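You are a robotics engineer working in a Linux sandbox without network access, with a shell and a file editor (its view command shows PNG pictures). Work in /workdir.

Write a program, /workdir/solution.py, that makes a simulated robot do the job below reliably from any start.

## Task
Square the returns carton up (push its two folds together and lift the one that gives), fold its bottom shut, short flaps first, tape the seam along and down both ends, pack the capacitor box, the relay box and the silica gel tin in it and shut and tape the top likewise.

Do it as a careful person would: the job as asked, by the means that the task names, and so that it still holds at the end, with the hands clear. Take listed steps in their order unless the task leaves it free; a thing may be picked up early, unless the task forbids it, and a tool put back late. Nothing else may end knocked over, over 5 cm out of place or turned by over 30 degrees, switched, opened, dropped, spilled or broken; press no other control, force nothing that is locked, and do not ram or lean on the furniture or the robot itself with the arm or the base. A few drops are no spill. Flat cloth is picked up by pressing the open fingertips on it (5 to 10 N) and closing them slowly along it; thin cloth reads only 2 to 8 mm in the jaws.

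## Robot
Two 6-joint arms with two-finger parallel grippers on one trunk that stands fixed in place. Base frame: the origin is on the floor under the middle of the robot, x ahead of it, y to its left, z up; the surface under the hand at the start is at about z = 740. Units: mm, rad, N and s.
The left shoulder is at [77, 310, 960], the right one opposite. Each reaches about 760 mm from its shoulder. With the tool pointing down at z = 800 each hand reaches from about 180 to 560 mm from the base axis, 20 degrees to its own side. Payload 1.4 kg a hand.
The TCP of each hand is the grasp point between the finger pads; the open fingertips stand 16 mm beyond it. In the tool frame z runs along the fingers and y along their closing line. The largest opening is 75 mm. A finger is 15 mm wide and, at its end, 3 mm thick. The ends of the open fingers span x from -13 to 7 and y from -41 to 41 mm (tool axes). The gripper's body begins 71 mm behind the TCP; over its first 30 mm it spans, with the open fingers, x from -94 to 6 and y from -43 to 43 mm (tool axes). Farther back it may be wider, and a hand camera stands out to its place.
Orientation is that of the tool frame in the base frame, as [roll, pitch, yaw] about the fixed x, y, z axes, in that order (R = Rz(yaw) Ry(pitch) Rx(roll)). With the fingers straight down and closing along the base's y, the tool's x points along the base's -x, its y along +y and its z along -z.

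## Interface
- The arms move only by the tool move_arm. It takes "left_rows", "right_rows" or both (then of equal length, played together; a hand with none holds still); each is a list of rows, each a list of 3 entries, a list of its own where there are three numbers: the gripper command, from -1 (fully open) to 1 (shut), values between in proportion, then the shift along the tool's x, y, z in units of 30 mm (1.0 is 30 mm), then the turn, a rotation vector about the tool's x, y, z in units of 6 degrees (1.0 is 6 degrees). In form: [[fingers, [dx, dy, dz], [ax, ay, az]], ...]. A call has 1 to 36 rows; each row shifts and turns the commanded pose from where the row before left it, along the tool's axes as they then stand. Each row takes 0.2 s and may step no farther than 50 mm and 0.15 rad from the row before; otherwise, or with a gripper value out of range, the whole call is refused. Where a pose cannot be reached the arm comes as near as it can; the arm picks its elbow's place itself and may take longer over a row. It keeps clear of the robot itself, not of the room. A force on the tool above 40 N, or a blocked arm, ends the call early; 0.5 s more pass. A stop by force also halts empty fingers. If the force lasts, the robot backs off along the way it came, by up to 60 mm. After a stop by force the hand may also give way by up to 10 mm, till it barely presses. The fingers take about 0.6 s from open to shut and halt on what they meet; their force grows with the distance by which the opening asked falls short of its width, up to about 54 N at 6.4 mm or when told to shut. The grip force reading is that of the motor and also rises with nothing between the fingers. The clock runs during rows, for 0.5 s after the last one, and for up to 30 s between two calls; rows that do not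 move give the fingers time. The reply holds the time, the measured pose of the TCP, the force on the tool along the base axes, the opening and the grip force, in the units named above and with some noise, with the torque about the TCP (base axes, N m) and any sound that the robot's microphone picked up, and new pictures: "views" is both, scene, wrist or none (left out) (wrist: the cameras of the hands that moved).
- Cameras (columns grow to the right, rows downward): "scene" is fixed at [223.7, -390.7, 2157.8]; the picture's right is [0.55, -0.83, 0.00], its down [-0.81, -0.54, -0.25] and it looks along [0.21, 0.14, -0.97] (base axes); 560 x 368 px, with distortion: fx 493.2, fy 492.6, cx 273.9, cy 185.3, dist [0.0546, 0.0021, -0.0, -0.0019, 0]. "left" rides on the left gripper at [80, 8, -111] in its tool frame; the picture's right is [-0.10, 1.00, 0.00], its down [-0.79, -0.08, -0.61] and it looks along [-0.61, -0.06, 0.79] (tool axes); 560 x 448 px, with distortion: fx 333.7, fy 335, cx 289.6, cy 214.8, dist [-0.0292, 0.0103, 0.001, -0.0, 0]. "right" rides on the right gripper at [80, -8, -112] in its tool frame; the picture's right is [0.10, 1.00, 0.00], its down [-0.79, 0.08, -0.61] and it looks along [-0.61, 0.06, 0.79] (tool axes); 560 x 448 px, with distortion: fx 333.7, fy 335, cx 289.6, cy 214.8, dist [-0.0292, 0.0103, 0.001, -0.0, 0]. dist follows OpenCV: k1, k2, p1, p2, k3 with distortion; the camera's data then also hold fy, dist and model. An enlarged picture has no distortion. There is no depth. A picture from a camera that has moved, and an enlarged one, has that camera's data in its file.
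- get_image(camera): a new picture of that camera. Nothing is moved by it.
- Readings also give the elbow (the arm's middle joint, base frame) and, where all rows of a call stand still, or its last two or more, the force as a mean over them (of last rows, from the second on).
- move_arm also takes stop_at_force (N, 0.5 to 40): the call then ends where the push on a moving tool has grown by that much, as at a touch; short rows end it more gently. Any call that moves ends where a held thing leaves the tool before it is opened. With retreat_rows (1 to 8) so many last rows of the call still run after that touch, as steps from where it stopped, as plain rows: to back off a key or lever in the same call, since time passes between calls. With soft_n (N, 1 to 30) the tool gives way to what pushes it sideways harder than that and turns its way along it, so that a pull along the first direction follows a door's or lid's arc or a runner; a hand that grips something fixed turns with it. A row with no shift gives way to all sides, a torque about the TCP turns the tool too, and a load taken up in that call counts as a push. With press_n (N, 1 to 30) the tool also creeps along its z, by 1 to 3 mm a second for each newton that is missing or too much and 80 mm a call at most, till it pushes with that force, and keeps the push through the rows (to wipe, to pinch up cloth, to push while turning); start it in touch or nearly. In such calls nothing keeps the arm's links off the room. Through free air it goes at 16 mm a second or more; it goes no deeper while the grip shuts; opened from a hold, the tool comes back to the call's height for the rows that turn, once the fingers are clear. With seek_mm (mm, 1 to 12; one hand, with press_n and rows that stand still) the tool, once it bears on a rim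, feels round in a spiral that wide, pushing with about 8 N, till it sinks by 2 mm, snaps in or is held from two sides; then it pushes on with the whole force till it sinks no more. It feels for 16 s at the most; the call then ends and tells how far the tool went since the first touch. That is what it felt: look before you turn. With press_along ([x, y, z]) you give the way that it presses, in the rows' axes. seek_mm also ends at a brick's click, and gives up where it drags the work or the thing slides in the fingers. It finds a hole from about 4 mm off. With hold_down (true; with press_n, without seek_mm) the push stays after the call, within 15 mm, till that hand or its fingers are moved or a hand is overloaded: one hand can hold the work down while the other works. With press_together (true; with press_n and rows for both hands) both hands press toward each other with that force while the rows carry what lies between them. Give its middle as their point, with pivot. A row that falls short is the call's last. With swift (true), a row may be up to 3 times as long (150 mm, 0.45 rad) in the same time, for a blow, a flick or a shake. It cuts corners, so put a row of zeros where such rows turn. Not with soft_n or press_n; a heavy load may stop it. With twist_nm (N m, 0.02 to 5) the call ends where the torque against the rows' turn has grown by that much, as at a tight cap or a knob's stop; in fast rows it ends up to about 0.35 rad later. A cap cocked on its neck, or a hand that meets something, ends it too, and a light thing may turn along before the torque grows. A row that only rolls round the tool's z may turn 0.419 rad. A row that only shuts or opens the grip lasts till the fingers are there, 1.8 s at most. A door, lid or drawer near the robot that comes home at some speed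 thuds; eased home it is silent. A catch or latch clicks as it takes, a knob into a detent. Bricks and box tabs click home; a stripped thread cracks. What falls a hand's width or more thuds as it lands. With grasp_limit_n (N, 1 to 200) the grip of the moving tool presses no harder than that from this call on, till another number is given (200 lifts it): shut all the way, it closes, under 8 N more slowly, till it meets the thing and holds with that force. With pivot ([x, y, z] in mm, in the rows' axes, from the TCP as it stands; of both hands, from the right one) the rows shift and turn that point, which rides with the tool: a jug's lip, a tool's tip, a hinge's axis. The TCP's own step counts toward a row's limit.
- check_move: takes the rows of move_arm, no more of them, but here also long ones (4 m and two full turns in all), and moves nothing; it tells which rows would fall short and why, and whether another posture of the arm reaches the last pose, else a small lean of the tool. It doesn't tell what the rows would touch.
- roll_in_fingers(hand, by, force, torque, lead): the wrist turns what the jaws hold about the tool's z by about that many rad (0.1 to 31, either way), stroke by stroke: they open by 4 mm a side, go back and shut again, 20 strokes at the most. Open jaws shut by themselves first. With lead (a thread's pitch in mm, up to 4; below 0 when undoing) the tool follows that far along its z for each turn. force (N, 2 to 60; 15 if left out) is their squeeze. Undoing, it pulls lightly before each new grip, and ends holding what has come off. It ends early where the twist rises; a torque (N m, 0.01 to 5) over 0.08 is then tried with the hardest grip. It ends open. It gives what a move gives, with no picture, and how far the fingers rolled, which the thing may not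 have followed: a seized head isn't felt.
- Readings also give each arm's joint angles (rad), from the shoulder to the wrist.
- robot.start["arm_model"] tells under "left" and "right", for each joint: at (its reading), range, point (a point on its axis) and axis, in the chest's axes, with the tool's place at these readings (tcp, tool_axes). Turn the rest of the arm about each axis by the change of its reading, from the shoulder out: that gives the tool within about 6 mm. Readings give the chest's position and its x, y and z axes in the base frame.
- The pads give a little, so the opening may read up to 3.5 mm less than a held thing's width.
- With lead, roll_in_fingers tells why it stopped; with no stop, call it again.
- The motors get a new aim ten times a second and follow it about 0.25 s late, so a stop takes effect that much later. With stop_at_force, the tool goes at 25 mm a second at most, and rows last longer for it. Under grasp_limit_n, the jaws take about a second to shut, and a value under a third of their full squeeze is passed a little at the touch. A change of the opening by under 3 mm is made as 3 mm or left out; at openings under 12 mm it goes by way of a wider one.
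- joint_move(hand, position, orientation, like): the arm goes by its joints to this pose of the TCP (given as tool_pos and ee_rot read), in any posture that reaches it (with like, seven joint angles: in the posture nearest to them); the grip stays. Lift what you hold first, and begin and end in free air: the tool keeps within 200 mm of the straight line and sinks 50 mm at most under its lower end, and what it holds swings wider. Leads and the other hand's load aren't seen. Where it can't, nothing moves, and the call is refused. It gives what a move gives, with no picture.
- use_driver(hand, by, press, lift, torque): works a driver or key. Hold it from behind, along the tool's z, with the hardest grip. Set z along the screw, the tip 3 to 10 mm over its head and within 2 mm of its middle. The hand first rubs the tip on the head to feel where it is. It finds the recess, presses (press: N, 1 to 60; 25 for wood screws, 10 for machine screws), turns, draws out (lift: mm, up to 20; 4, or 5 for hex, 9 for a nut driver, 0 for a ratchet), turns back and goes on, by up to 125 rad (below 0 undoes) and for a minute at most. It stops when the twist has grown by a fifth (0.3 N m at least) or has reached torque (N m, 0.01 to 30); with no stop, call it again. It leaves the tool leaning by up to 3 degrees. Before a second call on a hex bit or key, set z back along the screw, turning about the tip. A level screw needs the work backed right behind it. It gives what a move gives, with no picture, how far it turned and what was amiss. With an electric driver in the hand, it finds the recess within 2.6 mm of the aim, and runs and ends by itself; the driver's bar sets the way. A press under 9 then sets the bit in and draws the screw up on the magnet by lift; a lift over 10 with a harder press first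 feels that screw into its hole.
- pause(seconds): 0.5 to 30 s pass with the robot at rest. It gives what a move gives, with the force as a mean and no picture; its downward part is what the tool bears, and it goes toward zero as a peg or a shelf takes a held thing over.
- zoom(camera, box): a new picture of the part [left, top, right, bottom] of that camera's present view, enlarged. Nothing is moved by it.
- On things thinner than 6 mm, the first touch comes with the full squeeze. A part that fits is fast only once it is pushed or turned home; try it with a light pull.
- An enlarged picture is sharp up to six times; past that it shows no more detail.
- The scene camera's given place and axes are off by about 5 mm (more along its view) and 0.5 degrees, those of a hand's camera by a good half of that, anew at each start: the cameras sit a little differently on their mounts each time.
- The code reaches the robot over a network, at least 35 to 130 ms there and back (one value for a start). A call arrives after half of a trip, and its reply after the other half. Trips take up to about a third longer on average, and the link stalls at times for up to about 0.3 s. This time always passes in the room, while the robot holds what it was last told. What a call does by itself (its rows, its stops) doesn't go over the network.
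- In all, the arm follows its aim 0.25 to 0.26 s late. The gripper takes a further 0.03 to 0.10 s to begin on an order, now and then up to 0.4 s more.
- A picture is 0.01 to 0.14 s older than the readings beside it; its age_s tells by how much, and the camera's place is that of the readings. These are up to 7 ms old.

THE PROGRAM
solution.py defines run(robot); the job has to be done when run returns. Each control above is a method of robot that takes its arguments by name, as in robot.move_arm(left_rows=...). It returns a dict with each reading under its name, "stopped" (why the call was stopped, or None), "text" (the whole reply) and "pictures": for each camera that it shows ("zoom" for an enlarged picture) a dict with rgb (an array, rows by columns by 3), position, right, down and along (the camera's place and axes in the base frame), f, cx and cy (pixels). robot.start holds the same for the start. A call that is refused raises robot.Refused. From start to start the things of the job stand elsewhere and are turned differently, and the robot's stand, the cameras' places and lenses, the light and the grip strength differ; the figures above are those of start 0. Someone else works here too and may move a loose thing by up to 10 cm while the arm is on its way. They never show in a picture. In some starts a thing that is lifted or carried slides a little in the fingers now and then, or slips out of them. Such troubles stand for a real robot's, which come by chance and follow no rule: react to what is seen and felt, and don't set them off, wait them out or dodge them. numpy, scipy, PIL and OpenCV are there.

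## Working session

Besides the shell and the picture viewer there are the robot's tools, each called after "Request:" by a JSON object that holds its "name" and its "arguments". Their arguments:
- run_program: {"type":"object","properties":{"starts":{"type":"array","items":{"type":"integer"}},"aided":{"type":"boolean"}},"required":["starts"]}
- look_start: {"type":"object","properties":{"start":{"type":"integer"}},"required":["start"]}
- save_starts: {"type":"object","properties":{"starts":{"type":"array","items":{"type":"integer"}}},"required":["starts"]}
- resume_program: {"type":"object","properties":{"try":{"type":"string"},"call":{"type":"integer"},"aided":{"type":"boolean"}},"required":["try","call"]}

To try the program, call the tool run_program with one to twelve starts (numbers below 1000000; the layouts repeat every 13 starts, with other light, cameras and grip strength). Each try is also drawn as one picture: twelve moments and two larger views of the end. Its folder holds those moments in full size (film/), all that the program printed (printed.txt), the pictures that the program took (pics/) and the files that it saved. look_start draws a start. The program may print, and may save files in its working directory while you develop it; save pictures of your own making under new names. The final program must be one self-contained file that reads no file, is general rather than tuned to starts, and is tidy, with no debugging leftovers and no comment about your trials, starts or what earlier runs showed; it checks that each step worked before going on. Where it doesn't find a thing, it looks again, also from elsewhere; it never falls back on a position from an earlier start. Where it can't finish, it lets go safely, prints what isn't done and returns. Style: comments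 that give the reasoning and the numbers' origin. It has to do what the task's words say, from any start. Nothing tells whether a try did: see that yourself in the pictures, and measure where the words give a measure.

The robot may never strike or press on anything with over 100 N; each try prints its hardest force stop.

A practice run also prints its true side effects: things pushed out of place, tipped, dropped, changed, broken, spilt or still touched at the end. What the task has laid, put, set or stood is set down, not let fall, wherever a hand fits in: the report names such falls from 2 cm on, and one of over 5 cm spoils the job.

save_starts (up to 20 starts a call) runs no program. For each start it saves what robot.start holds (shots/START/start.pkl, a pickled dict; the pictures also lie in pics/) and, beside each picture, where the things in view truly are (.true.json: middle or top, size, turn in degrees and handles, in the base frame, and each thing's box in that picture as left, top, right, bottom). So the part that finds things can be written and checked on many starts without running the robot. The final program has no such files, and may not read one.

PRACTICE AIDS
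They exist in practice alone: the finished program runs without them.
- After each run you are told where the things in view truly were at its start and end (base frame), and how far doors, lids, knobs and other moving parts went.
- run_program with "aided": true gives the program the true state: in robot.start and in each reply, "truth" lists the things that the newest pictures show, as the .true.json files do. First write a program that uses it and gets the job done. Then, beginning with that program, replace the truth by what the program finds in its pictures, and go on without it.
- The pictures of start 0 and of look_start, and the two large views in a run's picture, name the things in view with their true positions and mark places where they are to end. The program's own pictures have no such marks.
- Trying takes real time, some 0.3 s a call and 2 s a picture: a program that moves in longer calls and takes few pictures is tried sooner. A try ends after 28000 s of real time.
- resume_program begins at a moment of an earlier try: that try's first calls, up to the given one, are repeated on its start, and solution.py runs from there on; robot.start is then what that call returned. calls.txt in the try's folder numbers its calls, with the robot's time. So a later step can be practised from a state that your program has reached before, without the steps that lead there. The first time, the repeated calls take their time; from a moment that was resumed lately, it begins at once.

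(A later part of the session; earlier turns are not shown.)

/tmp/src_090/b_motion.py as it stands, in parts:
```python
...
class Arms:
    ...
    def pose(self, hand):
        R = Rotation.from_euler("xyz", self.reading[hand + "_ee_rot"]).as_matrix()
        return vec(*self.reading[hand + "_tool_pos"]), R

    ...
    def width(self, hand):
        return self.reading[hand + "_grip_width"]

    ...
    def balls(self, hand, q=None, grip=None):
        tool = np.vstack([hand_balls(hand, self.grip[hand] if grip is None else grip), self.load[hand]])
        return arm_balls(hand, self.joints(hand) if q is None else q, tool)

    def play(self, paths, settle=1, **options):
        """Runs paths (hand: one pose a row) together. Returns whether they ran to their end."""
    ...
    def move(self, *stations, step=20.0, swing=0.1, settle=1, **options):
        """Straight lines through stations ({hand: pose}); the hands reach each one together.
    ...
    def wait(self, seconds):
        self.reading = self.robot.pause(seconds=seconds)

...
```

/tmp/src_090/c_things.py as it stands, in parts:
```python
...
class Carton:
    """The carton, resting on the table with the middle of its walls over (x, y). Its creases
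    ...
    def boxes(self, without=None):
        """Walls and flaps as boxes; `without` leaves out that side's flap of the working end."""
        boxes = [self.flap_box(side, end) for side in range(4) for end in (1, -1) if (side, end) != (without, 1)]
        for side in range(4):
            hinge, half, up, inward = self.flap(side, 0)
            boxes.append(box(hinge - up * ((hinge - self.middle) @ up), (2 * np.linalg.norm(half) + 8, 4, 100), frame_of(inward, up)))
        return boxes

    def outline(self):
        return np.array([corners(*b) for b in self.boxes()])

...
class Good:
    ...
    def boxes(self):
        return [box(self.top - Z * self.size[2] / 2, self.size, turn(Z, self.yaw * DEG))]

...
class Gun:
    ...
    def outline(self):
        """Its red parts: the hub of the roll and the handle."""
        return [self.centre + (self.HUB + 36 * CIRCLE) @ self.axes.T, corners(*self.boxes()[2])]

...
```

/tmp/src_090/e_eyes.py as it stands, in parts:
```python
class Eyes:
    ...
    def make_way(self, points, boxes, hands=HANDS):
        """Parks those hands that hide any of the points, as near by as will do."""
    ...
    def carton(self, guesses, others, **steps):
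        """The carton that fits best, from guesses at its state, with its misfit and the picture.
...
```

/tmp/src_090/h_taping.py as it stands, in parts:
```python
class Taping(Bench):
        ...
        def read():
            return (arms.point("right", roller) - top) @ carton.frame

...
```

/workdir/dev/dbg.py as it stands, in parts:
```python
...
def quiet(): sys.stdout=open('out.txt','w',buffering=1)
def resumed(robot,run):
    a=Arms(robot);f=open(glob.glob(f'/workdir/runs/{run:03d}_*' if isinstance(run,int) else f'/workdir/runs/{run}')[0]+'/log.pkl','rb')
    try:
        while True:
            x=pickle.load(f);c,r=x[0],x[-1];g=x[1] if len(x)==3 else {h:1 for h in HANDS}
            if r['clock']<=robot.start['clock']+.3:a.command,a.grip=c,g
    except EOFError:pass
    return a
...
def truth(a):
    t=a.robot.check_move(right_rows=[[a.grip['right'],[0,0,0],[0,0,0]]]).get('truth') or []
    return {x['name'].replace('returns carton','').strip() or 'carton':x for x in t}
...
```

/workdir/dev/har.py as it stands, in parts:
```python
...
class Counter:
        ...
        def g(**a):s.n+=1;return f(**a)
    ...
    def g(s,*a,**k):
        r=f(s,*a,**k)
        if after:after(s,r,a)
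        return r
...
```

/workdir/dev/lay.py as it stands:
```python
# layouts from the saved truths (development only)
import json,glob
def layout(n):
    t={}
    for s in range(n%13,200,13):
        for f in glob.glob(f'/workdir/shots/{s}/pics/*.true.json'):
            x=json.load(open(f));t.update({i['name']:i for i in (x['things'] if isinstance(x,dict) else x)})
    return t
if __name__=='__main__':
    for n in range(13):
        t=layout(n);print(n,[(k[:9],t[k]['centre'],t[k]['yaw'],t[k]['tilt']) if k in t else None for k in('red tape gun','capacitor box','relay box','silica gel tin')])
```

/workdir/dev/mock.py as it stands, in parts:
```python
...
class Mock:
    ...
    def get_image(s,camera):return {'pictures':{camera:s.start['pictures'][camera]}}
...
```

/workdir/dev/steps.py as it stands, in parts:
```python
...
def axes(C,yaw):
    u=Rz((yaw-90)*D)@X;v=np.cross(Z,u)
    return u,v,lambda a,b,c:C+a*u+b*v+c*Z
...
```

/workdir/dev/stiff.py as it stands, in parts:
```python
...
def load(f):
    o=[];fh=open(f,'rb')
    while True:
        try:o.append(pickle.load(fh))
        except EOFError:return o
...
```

```bash
cd /workdir; awk '$2>535&&$2<552' runs/090_start110/calls.txt; awk '$2>620&&$2<636' runs/090_start110/calls.txt; cat dev/ck.py; grep -n "tape gun\|gun" dev/har.py | cut -c1-80
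```

```text
230 536.4 s move_arm
231 541.2 s move_arm
232 547.8 s move_arm
233 548.7 s move_arm
234 549.7 s move_arm
235 550.7 s move_arm
236 551.7 s move_arm
237 551.7 s zoom
275 622.3 s move_arm
276 623.7 s move_arm
277 625.4 s move_arm
278 627.0 s move_arm
279 633.9 s move_arm
280 635.9 s move_arm
# ck.py RUN START STEP: prepares a resume and prints the call number
import sys,glob,pickle
sys.path.insert(0,'/workdir/dev')
from dbg import *
f=f'/workdir/runs/{int(sys.argv[1]):03d}_start{sys.argv[2]}/ck_{sys.argv[3]}.pkl';x=pickle.load(open(f,'rb'))
open('/workdir/dev/resume.txt','w').write(f);print('call',x[1],'clock',x[0].arms.reading['clock'],[l for l in open(f.split('ck_')[0]+'calls.txt') if l.startswith(f'{x[1]} ')])
41:        elif 'tape' in n and 'gun' not in n:o.append(str(x))
42:        elif 'gun' in n and isinstance(J[0].held.get('right',[0])[0],Gun):o.a
65:    Eyes.carton=lambda s,g,o,**k:(g[0].but(skew=float(os.environ.get('SK',70)
94:        for k,v in dict(held={},trial=0,gun_home=None).items():job.__dict__.s
```

```bash
cd /workdir; cat > dev/exp.py <<'E'
from har import *
def setup(robot,run,ck):
    quiet();job=pickle.load(open(f'/workdir/runs/{run}/ck_{ck}.pkl','rb'))[0];a=resumed(robot,run);a.robot=Counter(robot);job.arms=a;job.eyes.arms=a;J[0]=job
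    return job,a
def gunrel(a,tag=''):
    t=[x for n,x in truth(a).items() if 'gun' in n];p,R=a.pose('right');G=R@TAPING.axes.T
    print(tag,round(a.reading['clock'],1),p.round(),'gx',G[:,0].round(2),'w',a.width('right'),*[f"rel {((vec(*x['centre'])-p)@G).round()} at {np.round(x['centre'])} y{x['yaw']:.0f} t{x['tilt']}" for x in t])
E
cat > solution.py <<'E'
import sys; sys.path.insert(0,'/workdir/dev')
from exp import *
def run(robot):
    job,a=setup(robot,'090_start110',7)
    job.carton=Carton(451,-183,39,flaps=SHUT);job.gun=g=Gun(440,-530,50);job.held['right']=(g,TAPING);a.load['right']=TAPING.balls()
    def travel(pose,n):
        P=[];pl=a.play;a.play=lambda paths,*x,**k:(P.extend(paths['right']),True)[1];a.travel({'right':pose},job.boxes());del a.play
        print('rows',len(P))
        for i in range(0,len(P),n):
            ok=a.play({'right':P[i:i+n]},0);gunrel(a,i+n)
            if not ok:return False
        return True
    gunrel(a);p0=a.command['right']
    for n in (3,36,36,36,36,36):
        if not(travel(g.pose(TAPING,28),n) and travel(p0,36)):break
    a.wait(1);job.eyes.make_way(job.carton.outline(),job.boxes());a.robot.get_image(camera='right');gunrel(a)
E
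```

```text
(no output)
```

Request:
{"name": "resume_program", "arguments": {"try": "090_start110", "call": 231, "aided": true}}

```text
start 110: the program ran to its end; ended at 558 s after 22 calls; force stops 0; side effects: none; picture: runs/091_start110/film.png
truly, at the start (base frame, mm): returns carton middle [491.0, -7.0, 742.0], turned -85.0 degrees; capacitor box middle [599.0, 328.0, 769.0], turned -21.0 degrees; returns carton inside top [446.0, -11.0, 828.0], turned -85.0 degrees; relay box middle [494.0, 263.0, 766.0], turned -79.0 degrees; silica gel tin middle [611.0, 190.0, 769.0], turned -178.0 degrees; returns carton front bottom flap middle [397.0, -15.0, 742.0], turned to 0.0 degrees (shut 90.0, open 0.0); returns carton left bottom flap middle [398.0, 21.0, 749.0], turned to 0.0 degrees (shut 90.0, open 0.0); returns carton back bottom flap middle [412.0, -184.0, 752.0], turned to 0.0 degrees (shut 90.0, open 0.0); returns carton left wall middle [488.0, 28.0, 749.0], turned to 2.0 degrees (shut 90.0, open 0.0); returns carton back wall middle [505.0, -176.0, 752.0], turned to 178.0 degrees (shut 90.0, open 0.0); returns carton left top flap middle [578.0, 36.0, 749.0], turned to 0.0 degrees (shut 90.0, open 0.0); returns carton front top flap middle [584.0, 1.0, 742.0], turned to 0.0 degrees (shut 90.0, open 0.0); returns carton back top flap middle [599.0, -168.0, 752.0], turned to 0.0 degrees (shut 90.0, open 0.0); returns board middle [492.0, 263.0, 744.0], turned -79.0 degrees
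truly, at the end (base frame, mm): returns carton middle [388.0, -246.0, 876.0], turned -45.0 degrees; capacitor box middle [599.0, 328.0, 769.0], turned -21.0 degrees; returns carton inside top [449.0, -185.0, 921.0], turned -45.0 degrees; relay box middle [494.0, 263.0, 766.0], turned -79.0 degrees; silica gel tin middle [611.0, 190.0, 769.0], turned -178.0 degrees; returns board middle [492.0, 263.0, 744.0], turned -79.0 degrees; returns carton left wall middle [365.0, -101.0, 876.0], turned to 87.9 degrees (shut 90.0, open 0.0); returns carton left bottom flap middle [394.0, -132.0, 923.0], turned to 90.0 degrees (shut 90.0, open 0.0); returns carton left top flap middle [365.0, -101.0, 787.0], turned to 0.0 degrees (shut 90.0, open 0.0); returns carton back wall middle [514.0, -127.0, 876.0], turned to 92.1 degrees (shut 90.0, open 0.0); returns carton back bottom flap middle [484.0, -158.0, 927.0], turned to 90.3 degrees (shut 90.0, open 0.0)
truly, parts that move: returns carton front bottom flap turns from 90 (shut) to 0 (open) degrees: 0 at the start, -7.2 to 90.3 on the way, 90.2 at the end; returns carton left bottom flap turns from 90 (shut) to 0 (open) degrees: 0 at the start, -20.7 to 124.4 on the way, 90 at the end; returns carton back bottom flap turns from 90 (shut) to 0 (open) degrees: 0 at the start, -13 to 90.3 on the way, 90.3 at the end; returns carton left wall turns from 90 (shut) to 0 (open) degrees: 2 at the start, 2 to 130.9 on the way, 87.9 at the end; returns carton back wall turns from 90 (shut) to 0 (open) degrees: 178 at the start, 49.1 to 178 on the way, 92.1 at the end; returns carton left top flap turns from 90 (shut) to 0 (open) degrees: 0 at the start, 0 to 0 on the way, 0 at the end; returns carton front top flap turns from 90 (shut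) to 0 (open) degrees: 0 at the start, -8.3 to 5.7 on the way, 0.5 at the end; returns carton back top flap turns from 90 (shut) to 0 (open) degrees: 0 at the start, -0.1 to 9.1 on the way, 0.6 at the end
```

```bash
cd /workdir; cut -c1-170 runs/091_start110/out.txt
```

```text
 541.2 [ 556. -313. 1186.] gx [ 0.1 -0.1 -1. ] w 21.8 rel [78. 14. -6.] at [ 581. -331. 1112.] y-32 t92
rows 27
3 543.7 [ 559. -350. 1188.] gx [-0.  0. -1.] w 21.8 rel [78. 15. -7.] at [ 569. -359. 1109.] y108 t91
6 544.9 [ 562. -388. 1178.] gx [-0.1  0.2 -1. ] w 21.8 rel [77. 17. -6.] at [ 561. -383. 1099.] y113 t87
9 546.1 [ 564. -431. 1149.] gx [-0.2  0.5 -0.9] w 21.8 rel [76. 18. -6.] at [ 554. -410. 1074.] y108 t79
12 547.3 [ 559. -479. 1103.] gx [-0.1  0.7 -0.7] w 21.8 rel [76. 19. -6.] at [ 546. -441. 1036.] y100 t69
15 548.5 [ 548. -524. 1042.] gx [-0.1  0.8 -0.5] w 21.8 rel [75. 19. -5.] at [ 535. -470.  987.] y93 t57
18 549.8 [ 524. -554.  971.] gx [ 0.1  0.9 -0.3] w 21.8 rel [74. 20. -9.] at [ 519. -490.  927.] y83 t44
21 551.2 [ 491. -576.  904.] gx [ 0.2  0.9 -0.2] w 21.8 rel [77. 20. -9.] at [ 496. -502.  873.] y73 t29
   | stopped in row 3 (right hand): the held thing left the tool; the commanded pose is now the measured one
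24 552.9 [ 454. -587.  851.] gx [ 0.5  0.9 -0. ] w 0.0 rel [ 76. -44. -93.] at [ 546. -553.  769.] y69 t0
 558.1 [ 146. -620. 1050.] gx [-0.2  0.7 -0.6] w 0.0
```

```bash
cd /workdir; python3 - <<'E'
s=open('solution.py').read()
s=s.replace("    for n in (3,36","""    for i in range(8):
        ok=a.move({'right':(p0[0]-150*Y*(1-i%2),p0[1])},step=25);gunrel(a,'to and fro')
        if not ok:return
    for n in (3,36""")
open('solution.py','w').write(s)
E
```

```text
(no output)
```

Request:
{"name": "resume_program", "arguments": {"try": "090_start110", "call": 231, "aided": true}}

```text
start 110: the program ran to its end; ended at 545 s after 5 calls; force stops 0; side effects: none; picture: runs/092_start110/film.png
truly, at the start (base frame, mm): returns carton middle [491.0, -7.0, 742.0], turned -85.0 degrees; capacitor box middle [599.0, 328.0, 769.0], turned -21.0 degrees; returns carton inside top [446.0, -11.0, 828.0], turned -85.0 degrees; relay box middle [494.0, 263.0, 766.0], turned -79.0 degrees; silica gel tin middle [611.0, 190.0, 769.0], turned -178.0 degrees; returns carton front bottom flap middle [397.0, -15.0, 742.0], turned to 0.0 degrees (shut 90.0, open 0.0); returns carton left bottom flap middle [398.0, 21.0, 749.0], turned to 0.0 degrees (shut 90.0, open 0.0); returns carton back bottom flap middle [412.0, -184.0, 752.0], turned to 0.0 degrees (shut 90.0, open 0.0); returns carton left wall middle [488.0, 28.0, 749.0], turned to 2.0 degrees (shut 90.0, open 0.0); returns carton back wall middle [505.0, -176.0, 752.0], turned to 178.0 degrees (shut 90.0, open 0.0); returns carton left top flap middle [578.0, 36.0, 749.0], turned to 0.0 degrees (shut 90.0, open 0.0); returns carton front top flap middle [584.0, 1.0, 742.0], turned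 to 0.0 degrees (shut 90.0, open 0.0); returns carton back top flap middle [599.0, -168.0, 752.0], turned to 0.0 degrees (shut 90.0, open 0.0); returns board middle [492.0, 263.0, 744.0], turned -79.0 degrees
truly, at the end (base frame, mm): capacitor box middle [599.0, 328.0, 769.0], turned -21.0 degrees; returns carton inside top [449.0, -185.0, 921.0], turned -45.0 degrees; relay box middle [494.0, 263.0, 766.0], turned -79.0 degrees; silica gel tin middle [611.0, 190.0, 769.0], turned -178.0 degrees; returns carton right bottom flap middle [508.0, -241.0, 923.0], turned to 90.0 degrees (shut 90.0, open 0.0); returns board middle [492.0, 263.0, 744.0], turned -79.0 degrees; returns carton front bottom flap middle [418.0, -216.0, 927.0], turned to 90.2 degrees (shut 90.0, open 0.0); returns carton back bottom flap middle [484.0, -158.0, 927.0], turned to 90.3 degrees (shut 90.0, open 0.0); returns carton left wall middle [365.0, -101.0, 876.0], turned to 87.9 degrees (shut 90.0, open 0.0); returns carton left bottom flap middle [394.0, -132.0, 923.0], turned to 90.0 degrees (shut 90.0, open 0.0); returns carton back wall middle [514.0, -127.0, 876.0], turned to 92.1 degrees (shut 90.0, open 0.0); returns carton left top flap middle [365.0, -101.0, 787.0], turned to 0.0 degrees (shut 90.0, open 0.0)
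truly, parts that move: returns carton front bottom flap turns from 90 (shut) to 0 (open) degrees: 0 at the start, 0 to 90.2 on the way, 90.2 at the end; returns carton left bottom flap turns from 90 (shut) to 0 (open) degrees: 0 at the start, 0 to 90 on the way, 90 at the end; returns carton back bottom flap turns from 90 (shut) to 0 (open) degrees: 0 at the start, 0 to 90.3 on the way, 90.3 at the end; returns carton left wall turns from 90 (shut) to 0 (open) degrees: 2 at the start, 2 to 87.9 on the way, 87.9 at the end; returns carton back wall turns from 90 (shut) to 0 (open) degrees: 178 at the start, 92.1 to 178 on the way, 92.1 at the end; returns carton left top flap turns from 90 (shut) to 0 (open) degrees: 0 at the start, 0 to 0 on the way, 0 at the end; returns carton front top flap turns from 90 (shut) to 0 (open) degrees: 0 at the start, 0 to 0 on the way, 0 at the end; returns carton back top flap turns from 90 (shut) to 0 (open) degrees: 0 at the start, 0 to 0.6 on the way, 0.6 at the end
```

```bash
cd /workdir; cut -c1-170 runs/092_start110/out.txt
```

```text
 541.2 [ 556. -313. 1186.] gx [ 0.1 -0.1 -1. ] w 21.8 rel [78. 14. -6.] at [ 581. -331. 1112.] y-32 t92
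WARN reach right -0.02 [-33.6  39.4  27.   59.6  69.  -50. ]
  run:15 t=543 | r [ 570 -453 1185] e=[ -2  -3 -10] F=[-2  1 -6] w=21.8
to and fro 543.4 [ 558. -464. 1186.] gx [ 0.1 -0.2 -1. ] w 21.8 rel [80. 12. -7.] at [ 583. -480. 1111.] y-22 t94
   | heard: thud stopped in row 5 (right hand): the held thing left the tool; the commanded pose is now the measured one
  run:15 STOP t=545 | r [ 573 -357 1196] e=[0 0 0] F=[-1  0  0]
to and fro 545.0 [ 560. -368. 1196.] gx [ 0.2 -0.2 -1. ] w 0.0
```

```bash
cd /workdir; ls runs/090_start114/film | tail -3; for s in 104 110 113 114; do grep "T end" runs/090_start$s/out.txt | cut -c1-50; ls runs/090_start$s/pics/*right.png | tail -1; done; python3 - <<'E'
import cv2,glob,numpy as np
ims=[]
for r in ['090_start104','090_start110','090_start113','090_start114','092_start110','090_start107']:
    f=sorted(glob.glob(f'runs/{r}/film/*'))[-1];im=cv2.imread(f);print(f,im.shape);ims.append(cv2.resize(im,(600,400)))
cv2.imwrite('/tmp/a.png',np.vstack([np.hstack(ims[:3]),np.hstack(ims[3:])]))
E
```

```text
09_416s.png
10_512s.png
11_618s.png
   T end KBF=90 cap[608 157 769]y88t0 [ 383 -224  
runs/090_start104/pics/373_right.png
   T end KBF=90 cap[599 328 769]y-21t0 [ 383 -237 
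runs/090_start110/pics/355_right.png
   T end KBF=90 cap[602  11 768]y-33t6 [ 354 -269 
runs/090_start113/pics/450_right.png
   T end KBF=89 cap[579 131 769]y138t7 [ 390 -237 
runs/090_start114/pics/352_right.png
runs/090_start104/film/11_769s.png (400, 640, 3)
runs/090_start110/film/11_686s.png (400, 640, 3)
runs/090_start113/film/11_908s.png (400, 640, 3)
runs/090_start114/film/11_618s.png (400, 640, 3)
runs/092_start110/film/11_545s.png (400, 640, 3)
runs/090_start107/film/11_1710s.png (400, 640, 3)
```

View /tmp/a.png

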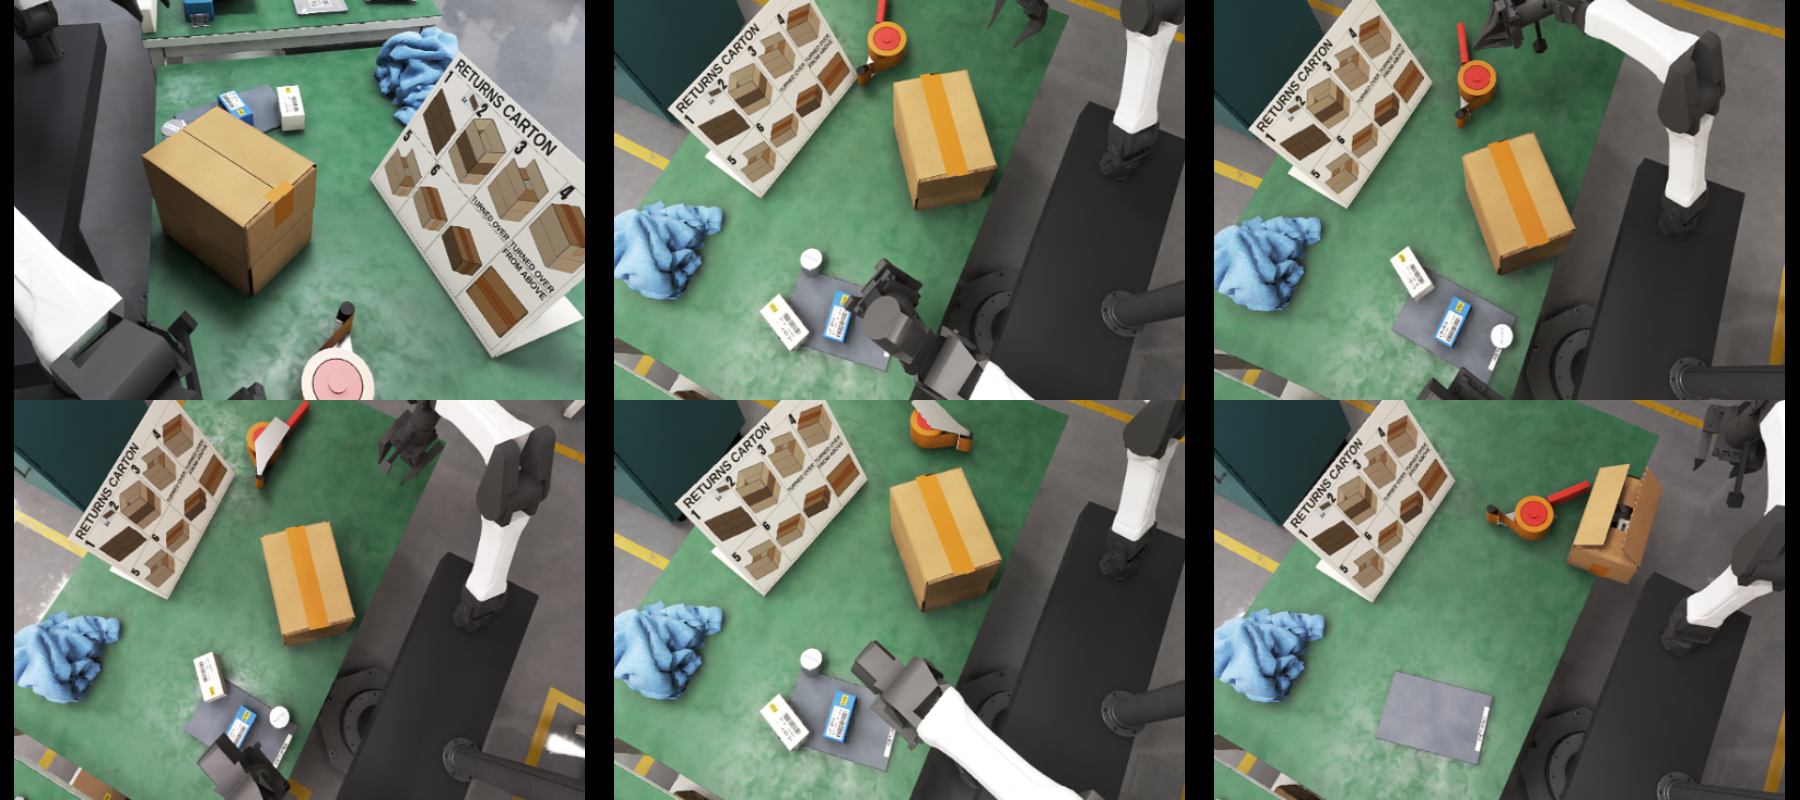

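```bash
cd /workdir; cat > dev/tp.sh <<'E'
#!/bin/bash
# tp.sh RUN_start: taping log
grep -E "^== (7|15) |short \[|Trying|taped|      tape |heard: (snap|thud)|stopped" runs/$1/out.txt | awk '/^== /{on=1} on' | sed -E 's/\.( |\])/\1/g; s/ +/ /g; s/\[ /[/g; s/-0([] ])/0\1/g; s/short //; s/ trim / t/; s/ err / e/; s/ F /F/' | cut -c1-110
E
chmod +x dev/tp.sh; dev/tp.sh 090_start106 | head -42; for s in 107 111 113 112 110 114 116; do echo "--- $s"; dev/tp.sh 090_start$s | grep -E "taped|Trying"; done
```

```text
== 7 tape the bottom call=155 t=384 real=690 cpu=44
 [172 -64 -8] [3 0 -7]F[-2 -1 0] t[0 0 0] e[0 0 0] 0
 [146 -64 -8] [1 1 2]F[3 2 1] t[3 0 -7] e[0 0 0] 0
 [136 -64 -8] [2 -6 -4]F[6 0 1] t[3 0 -7] e[0 0 0] 0
 [136 -62 -8] [1 -2 -2]F[5 2 0] t[3 -5 -9] e[-2 0 0] 0
 [136 -50 -8] [0 -4 -3]F[4 0 -1] t[3 -6 -9] e[-2 0 0] 1
 [136 -38 -8] [0 0 0]F[5 1 -1] t[3 -9 -11] e[-2 0 0] 2
 [136 -26 -8] [0 1 -2]F[4 0 -2] t[3 -9 -10] e[-3 0 0] 2
 [136 -14 -8] [0 0 -1]F[3 0 -2] t[3 -9 -11] e[-3 0 0] 3
 [136 -3 -8] [8 -1 -8]F[2 -1 4] t[3 -9 -12] e[-3 0 0] 4
 [110 22 0] [18 10 2]F[2 1 1] t[3 -10 -7] e[-9 0 0] 4
 [110 12 2] [17 11 2]F[1 0 5] t[3 -10 -7] e[-9 0 0] 5
 [110 12 2] [9 1 1]F[-1 -1 4] t[12 -1 -7] e[-9 0 -1] 5
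 [90 12 8] [-5 -6 -1]F[1 2 7] t[16 0 -7] e[-9 0 -2] 5
 [68 12 8] [-7 -1 -1]F[2 1 6] t[14 -5 -7] e[-9 0 -1] 6
 [46 12 8] [-3 0 -1]F[2 1 5] t[10 -6 -7] e[-9 0 -1] 7
 [25 12 8] [-1 1 -1]F[1 1 6] t[9 -7 -7] e[-9 0 0] 8
 [25 12 8] [-8 1 0]F[0 0 4] t[8 -6 -7] e[-9 0 0] 9
 [0 12 12] [6 -2 -1]F[0 -1 4] t[4 -5 -7] e[-7 -1 0] 11
 [-25 12 21] [5 -3 -2]F[1 0 5] t[7 -6 -7] e[-7 -1 1] 12
 [-50 12 30] [3 -2 -1]F[1 0 6] t[10 -9 -7] e[-7 -1 2] 13
 [-72 12 38] [2 -1 0]F[0 -1 8] t[11 -11 -7] e[-7 -1 3] 14
 [-94 12 46] [-3 2 1]F[2 -1 6] t[12 -11 -7] e[-7 -1 3] 15
 [-112 12 52] [-5 3 1]F[2 -1 7] t[11 -10 -7] e[-7 -1 2] 16
 [-126 12 52] [-5 3 0]F[2 -1 7] t[8 -7 -7] e[-7 -1 2] 17
 [-135 12 52] [-5 3 0]F[2 -1 6] t[8 -7 -7] e[-7 -1 2] 17
 [-144 12 52] [-5 2 0]F[1 -1 5] t[8 -7 -7] e[-7 -1 2] 17
 [-153 12 52] [16 2 24]F[1 -1 0] t[8 -7 -7] e[-7 -1 2] 17
 [-142 -8 52] [2 7 8]F[-1 1 1] t[3 -7 -7] e[-16 -1 2] 17
 [-136 -8 52] [-6 9 2]F[-5 1 1] t[3 -7 -7] e[-16 -1 2] 17
 [-136 -10 52] [-2 0 1]F[-3 -2 0] t[3 0 -6] e[-12 -1 2] 18
 [-136 -22 52] [-1 -3 0]F[-5 1 1] t[3 1 -5] e[-11 -1 2] 18
 [-136 -34 52] [0 -1 0]F[-4 -1 3] t[3 -2 -5] e[-10 -1 2] 18
 [-136 -46 52] [0 -1 -1]F[-5 0 1] t[3 -3 -5] e[-10 -1 2] 18
 [-136 -58 52] [0 -1 -1]F[-6 0 2] t[3 -4 -5] e[-10 -1 2] 18
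 [-136 -66 52] [0 -1 0]F[-5 1 2] t[3 -4 -6] e[-10 -1 2] 18
 [-205 50 22] [-4 1 3]F[-1 0 0] t[3 0 -7] e[-10 -1 2] 18
 | heard: snap
 [190 45 12] [2 3 1]F[-2 -1 -1] t[3 0 -7] e[-10 -1 2] 18
 tape 0.57 [1.4 1.4 1.5 1.4 1.5 1.4 1.5 1.5 1.4 1.5 1.5 1.4 1.5 1.5 1.5 1.5 1.5 1.5 1.5 1.5 1.5 1.5]
 tape 0.75 [1.5 1.1 0.8 0.8 0.8 0.8 0.8 0.8 0.8 0.7 0.8 0.8 0.8 0.8]
 tape 0.69 [0.1 0.4 0.6 1.4 1.4 1.4 1.4 1.4 1.1 0.7 0.7 0.7 0.7 0.7]
--- 107
 taped 0.7777777777777778 [60, 61]
Trying to tape the bottom: the tape does not cover the seam and both ends.
 taped 1.0 [60, 60]
Trying to tape the top: the roller has lost its way on the carton.
Trying to tape the top: the roller has lost its way on the carton.
Trying to tape the top: the roller has lost its way on the carton.
Trying to tape the top: the hands cannot get at the carton to shift it.
Trying to tape the top: the hands cannot get at the carton to shift it.
--- 111
 taped 0.6944444444444444 [52, 52]
Trying to tape the bottom: the tape does not cover the seam and both ends.
 taped 0.8194444444444444 [55, 46]
Trying to tape the bottom: the tape does not cover the seam and both ends.
 taped 0.9490740740740741 [55, 0]
Trying to tape the bottom: the tape does not cover the seam and both ends.
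 taped 0.8564814814814815 [55, 116]
Trying to tape the bottom: the tape does not cover the seam and both ends.
Trying to tape the bottom: the roller has lost its way on the carton.
--- 113
 taped 0.8657407407407407 [0, 47]
Trying to tape the bottom: the tape does not cover the seam and both ends.
Trying to tape the bottom: the flaps do not go flat.
Trying to tape the bottom: the flaps do not go flat.
Trying to tape the bottom: the roller has lost its way on the carton.
Trying to tape the bottom: an arm was stopped on its way.
--- 112
 taped 1.0 [60, 54]
Trying to pack the silica gel tin: the silica gel tin is not where it was.
Trying to pack the silica gel tin: the silica gel tin is not in the hand.
Trying to pack the silica gel tin: the silica gel tin is not in the hand.
Trying to pack the silica gel tin: the silica gel tin is not in the hand.
Trying to pack the silica gel tin: the silica gel tin is not in the hand.
--- 110
Trying to tape the bottom: an arm was stopped on its way.
Trying to tape the bottom: an arm was stopped on its way.
Trying to tape the bottom: the tape gun is out of reach.
Trying to tape the bottom: the tape gun is out of reach.
Trying to tape the bottom: the tape gun is out of reach.
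--- 114
Trying to tape the bottom: an arm was stopped on its way.
Trying to tape the bottom: the tape gun is not to be found.
Trying to tape the bottom: the tape gun is not to be found.
Trying to tape the bottom: the tape gun is not to be found.
Trying to tape the bottom: the tape gun is not to be found.
--- 116
Trying to tape the bottom: an arm was stopped on its way.
Trying to tape the bottom: the roller has lost its way on the carton.
Trying to tape the bottom: the roller has lost its way on the carton.
Trying to tape the bottom: the roller has lost its way on the carton.
Trying to tape the bottom: the roller has lost its way on the carton.
```

```bash
cd /workdir; for s in 106 107 111 113; do grep -E "taped" -B6 runs/090_start$s/out.txt | grep -E "fit v|taped" | cut -c1-60 | head -4; ls runs/090_start$s/v*tip.jpg | sed 's/.*\///' | tr '\n' ' '; echo; done; cat dev/mont.py
```

```text
   fit v032_fit C(450,-170,y36,p90,s87) 0.046
      taped 1.0 [10, 56]
   fit v056_fit C(480,-201,y44,p90,s92) 0.041
      taped 1.0 [7, 55]
v005_tip.jpg v006_tip.jpg v031_tip.jpg v033_tip.jpg v034_tip.jpg v055_tip.jpg v057_tip.jpg v058_tip.jpg 
   fit v032_fit C(438,-198,y46,p90,s86) 0.028
      taped 0.7777777777777778 [60, 61]
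   fit v045_fit C(434,-192,y42,p90,s89) 0.028
      taped 1.0 [60, 60]
v005_tip.jpg v006_tip.jpg v031_tip.jpg v033_tip.jpg v034_tip.jpg v044_tip.jpg v046_tip.jpg v047_tip.jpg v086_tip.jpg v094_tip.jpg v101_tip.jpg 
   fit v034_fit C(451,-174,y43,p90,s86) 0.015
      taped 0.6944444444444444 [52, 52]
   fit v044_fit C(483,-183,y53,p90,s86) 0.010
      taped 0.8194444444444444 [55, 46]
v005_tip.jpg v006_tip.jpg v033_tip.jpg v035_tip.jpg v036_tip.jpg v043_tip.jpg v045_tip.jpg v046_tip.jpg v055_tip.jpg v057_tip.jpg v058_tip.jpg v067_tip.jpg v069_tip.jpg v070_tip.jpg v079_tip.jpg 
   fit v036_fit C(455,-191,y50,p90,s86) 0.037
      taped 0.8657407407407407 [0, 47]
v005_tip.jpg v006_tip.jpg v035_tip.jpg v037_tip.jpg v038_tip.jpg v055_tip.jpg 
import sys,glob,cv2,numpy as np,os
# mont.py run pattern cols [scale]
run=sorted(glob.glob(f'/workdir/runs/{int(sys.argv[1]):03d}_*')) if sys.argv[1].isdigit() else [sys.argv[1]]
pats=sys.argv[2].split(',') if len(sys.argv)>2 else ['v*.png']
cols=int(sys.argv[3]) if len(sys.argv)>3 else 3
sc=float(sys.argv[4]) if len(sys.argv)>4 else 1
fs=[f for r in run for p in pats for f in sorted(glob.glob(r+'/'+p)) if f.endswith(('.png','.jpg'))]
ims=[cv2.imread(f) for f in fs]
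W=int(560*sc);ims=[cv2.resize(i,(W,int(i.shape[0]*W/i.shape[1])),interpolation=cv2.INTER_AREA if sc<1 else cv2.INTER_CUBIC) for i in ims]
for i,f in zip(ims,fs):
    cv2.putText(i,os.path.basename(f)[:-4],(3,14),0,.5,(0,0,0),3);cv2.putText(i,os.path.basename(f)[:-4],(3,14),0,.5,(0,255,255),1)
rows=[]
for i in range(0,len(ims),cols):
    r=ims[i:i+cols];h=max(a.shape[0] for a in r);o=np.zeros((h,W*cols,3),np.uint8)
    for j,a in enumerate(r):o[:a.shape[0],j*W:(j+1)*W]=a
    rows.append(o)
cv2.imwrite('/tmp/a.png',np.vstack(rows));print(len(ims),'pics')
```

```bash
cd /workdir; python3 dev/mont.py runs '090_start106/v03[2-4]*.jpg,090_start106/v057*.jpg,090_start107/v03[12]*.jpg,090_start111/v03[34]*.jpg,090_start111/v044*.jpg,090_start113/v03[5-7]*.jpg' 4 0.75
```

```text
12 pics
```

View /tmp/a.png

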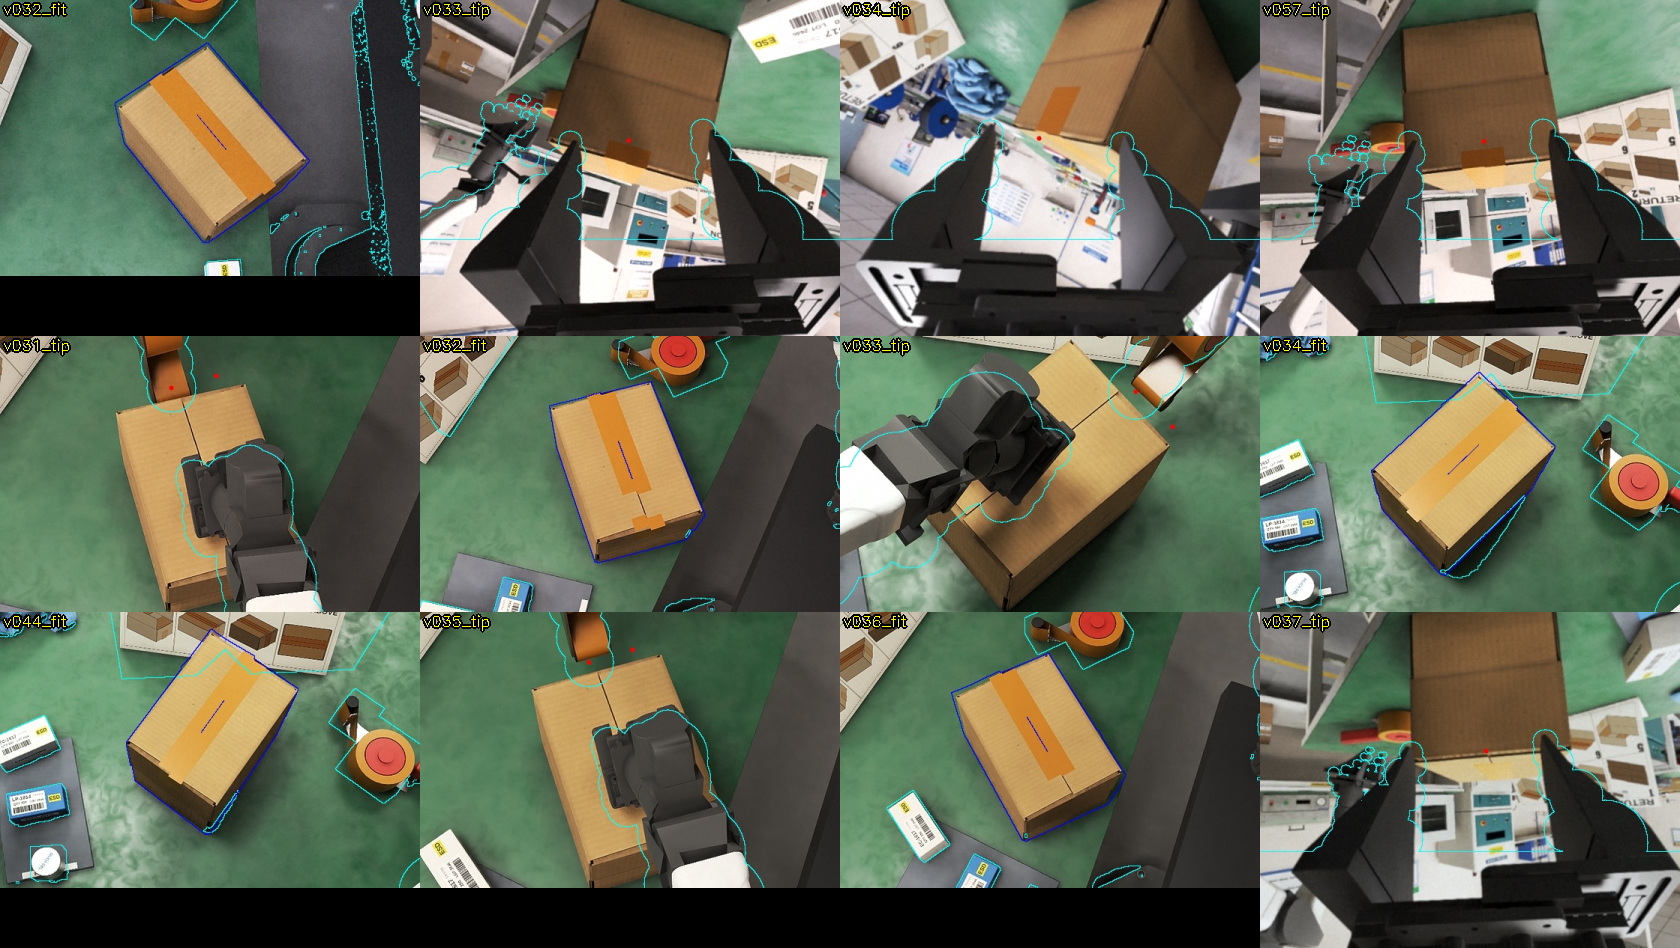

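```bash
cd /workdir; for s in 107 113 112 111 110; do dev/tp.sh 090_start$s | awk '/^ \[172/{n++} n==1' | grep '^ \[' | sed -n '10,35p' | awk '{gsub(/ /,"_"); print}' | sed -E 's/_t\[[^]]*\]//; s/_e\[[^]]*\]//; s/_/ /g' > /tmp/c$s; done; paste /tmp/c107 <(cut -d']' -f2- /tmp/c113) <(cut -d']' -f2- /tmp/c112) <(cut -d']' -f2- /tmp/c111) | column -t -s$'\t' | cut -c1-170; grep -h "heard" runs/090_start106/out.txt | sort | uniq -c
```

```text
     28    | heard: rip
      2    | heard: snap
      1    | heard: snap, ripbash: column: command not found
```

```bash
cd /workdir; paste -d'|' /tmp/c107 <(cut -d']' -f2- /tmp/c113) <(cut -d']' -f2- /tmp/c112) <(cut -d']' -f2- /tmp/c111) | cut -c1-170
```

```text
 [110 22 0] [15 6 1]F[3 0 2] 4| [15 11 0]F[1 1 1] 4| [15 9 2]F[2 0 1] 3| [16 8 1]F[2 1 2] 3
 [110 12 2] [14 0 -8]F[1 1 10] 4| [14 15 7]F[0 0 2] 4| [14 7 -1]F[0 0 7] 4| [12 4 -3]F[1 1 7] 3
 [110 12 2] [10 3 -2]F[-3 -1 4] 4| [4 0 4]F[-1 -2 3] 5| [9 2 0]F[-1 0 6] 4| [7 3 0]F[-3 -2 4] 4
 [90 12 8] [-3 -3 -4]F[3 3 10] 4| [-3 -1 4]F[2 0 4] 5| [-5 -4 0]F[2 1 8] 4| [-4 -1 1]F[2 0 5] 5
 [68 12 8] [-9 -1 -3]F[2 -1 7] 5| [-5 -2 2]F[2 0 4] 6| [-7 -2 -1]F[1 1 6] 5| [-4 0 1]F[1 0 4] 6
 [46 12 8] [-3 1 -1]F[2 0 7] 6| [-4 -1 1]F[2 1 4] 7| [-4 -1 0]F[1 0 6] 6| [-4 -2 0]F[1 0 6] 7
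 [25 12 8] [0 1 -1]F[1 0 7] 7| [-3 -1 1]F[1 1 5] 8| [-2 1 -1]F[1 1 6] 7| [-1 1 0]F[1 1 5] 8
 [25 12 8] [-7 2 -1]F[1 1 7] 7| [-12 0 1]F[1 -1 5] 9| [-10 2 0]F[0 -1 4] 7| [-9 1 0]F[1 1 4] 8
 [0 12 12] [2 -2 -3]F[1 0 7] 8| [7 -2 1]F[2 1 5] 10| [5 -2 0]F[1 1 6] 8| [5 0 1]F[2 0 6] 10
 [-25 12 21] [2 -4 -4]F[2 1 8] 9| [4 -2 2]F[0 -1 4] 11| [6 -4 -1]F[1 0 5] 10| [6 -1 2]F[2 0 5] 11
 [-50 12 30] [5 -2 -3]F[1 1 6] 10| [3 -4 1]F[1 0 7] 12| [5 -2 0]F[1 -2 4] 11| [4 -2 4]F[0 -2 4] 12
 [-72 12 38] [4 1 1]F[0 1 5] 11| [-1 -2 0]F[1 -1 7] 13| [2 1 0]F[1 -1 6] 12| [2 -1 5]F[-1 0 6] 13
 [-94 12 46] [1 2 4]F[0 0 7] 11| [-4 3 -1]F[1 0 8] 13| [-4 2 1]F[0 1 7] 13| [-3 0 5]F[0 -1 7] 14
 [-112 12 52] [-2 2 4]F[-1 1 7] 11| [-9 5 0]F[2 -1 6] 13| [-5 4 1]F[0 2 8] 13| [-6 2 3]F[1 0 7] 15
 [-126 12 52] [-4 2 3]F[2 -1 5] 11| [24 -3 24]F[1 -1 0] 13| [-5 2 0]F[2 -1 6] 14| [-6 3 2]F[2 0 7] 15
 [-135 12 52] [-4 2 3]F[2 -1 5] 11| [3 -3 7]F[-3 1 1] 13| [19 -1 21]F[0 1 1] 14| [-5 2 1]F[1 -1 6] 16
 [-144 12 52] [-4 3 4]F[2 -1 4] 11| [-4 0 2]F[-6 1 0] 13| [7 2 10]F[-3 1 0] 14| [19 -3 20]F[0 0 1] 16
 [-153 12 52] [-4 3 4]F[2 0 4] 11| [-2 -1 1]F[-4 0 -1] 13| [0 4 6]F[-7 1 1] 15| [5 1 8]F[-3 1 1] 16
 [-162 12 52] [15 0 20]F[0 0 1] 12| [0 -2 1]F[-4 -3 0] 13| [0 1 3]F[-3 -2 0] 15| [-3 3 2]F[-5 -1 2] 17
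 [-142 -8 52] [5 5 7]F[-3 1 1] 12| [0 -1 -1]F[-4 0 3] 13| [0 -1 1]F[-4 -1 1] 16| [-1 -1 1]F[-4 -2 1] 17
 [-136 -8 52] [1 7 3]F[-4 0 0] 13| [-1 1 -1]F[-5 -2 0] 13| [0 0 0]F[-5 0 2] 16| [0 -1 0]F[-5 0 2] 18
 [-136 -10 52] [0 1 1]F[-5 -1 1] 13| [-7 3 -3]F[-6 0 2] 13| [0 -1 -2]F[-6 0 2] 17| [0 -1 0]F[-5 0 3] 18
 [-136 -22 52] [0 -1 0]F[-5 0 2] 13| [-8 1 -1]F[-7 0 1] 13| [0 -1 0]F[-5 0 3] 17| [-1 0 -2]F[-6 0 3] 19
 [-136 -34 52] [0 0 0]F[-5 1 1] 14| [-10 0 1]F[0 -1 0] 13| [1 0 -1]F[-4 0 1] 17| [0 0 -1]F[-6 1 2] 19
 [-136 -46 52] [0 0 -1]F[-5 1 1] 15| [-1 -2 2]F[-1 -1 -1] 13| [-7 1 4]F[0 1 0] 17| [0 0 -1]F[-6 0 2] 19
 [-136 -58 52] [0 0 -1]F[-5 0 1] 15|| [0 2 3]F[-3 -1 -2] 17| [-5 1 1]F[0 0 0] 19
```

```bash
cd /workdir; python3 - <<'E'
import json,glob
for f in sorted(glob.glob('shots/*/pics/*scene*.true.json'))[:40]:
    d=json.load(open(f));t=d if isinstance(d,list) else d.get('things',d)
    g=[x for x in (t if isinstance(t,list) else t.values()) if isinstance(x,dict) and 'gun' in x.get('name','')]
    if g:print(f,g);break
E
python3 - <<'E'
import pickle,glob,sys
sys.path.insert(0,'/workdir/dev')
from dbg import *
for f in sorted(glob.glob('/workdir/runs/090*/ck_7.pkl')):
    j,n=pickle.load(open(f,'rb'))[:2];s=j.eyes.scene;print(f[14:27],n,round(j.arms.reading['clock']),s.position.round(),j.eyes.shift.round(),j.carton.flaps,round(j.table.near),[ (b[0].round(),b[1].round()) for b in j.table.tall])
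E
```

```text
shots/9/pics/000_scene.true.json [{'name': 'red tape gun', 'centre': [504.0, -667.0, 769.0], 'size': [307.0, 125.0, 58.0], 'yaw': 16.0, 'tilt': 0, 'foot_top_z': [740.0, 798.0], 'handles': [[418.0, -709.0, 769.0]], 'box': [269, 32, 333, 71]}]
090_start104/ 168 417 [ 455. -793. 1503.] [ 8.  7. -0.] (64, 88, 53, 88) 284 [(array([ 794., -110.,  880.]), array([ 86.,  22., 140.]))]
090_start106/ 155 384 [ 531.  129. 1746.] [  4. -13.   0.] (55, 88, 54, 88) 328 []
090_start107/ 155 383 [ 320.  126. 1860.] [13. -9.  0.] (59, 88, 51, 88) 284 [(array([ 804., -322.,  880.]), array([178.,  12., 140.]))]
090_start110/ 148 373 [ 334.  310. 1822.] [0. 5. 0.] (58, 88, 51, 88) 284 [(array([ 778., -178.,  880.]), array([190.,  38., 140.]))]
090_start111/ 175 414 [ 106.  -81. 1751.] [ -3. -15.   0.] (65, 88, 53, 88) 180 [(array([ 738., -258.,  880.]), array([234.,  78., 140.]))]
090_start112/ 136 355 [ 340.   96. 1846.] [ 1. -1. -0.] (58, 88, 53, 88) 284 [(array([ 772., -354.,  880.]), array([182.,  44., 140.]))]
090_start113/ 193 456 [ 348.  137. 1839.] [ -2. -10.  -0.] (57, 88, 51, 88) 284 []
090_start114/ 156 386 [ 347.   78. 1798.] [11.  8.  0.] (56, 88, 51, 88) 288 []
090_start116/ 148 355 [ 216.  -41. 1862.] [ 5. -9.  0.] (71, 88, 53, 88) 328 []
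```

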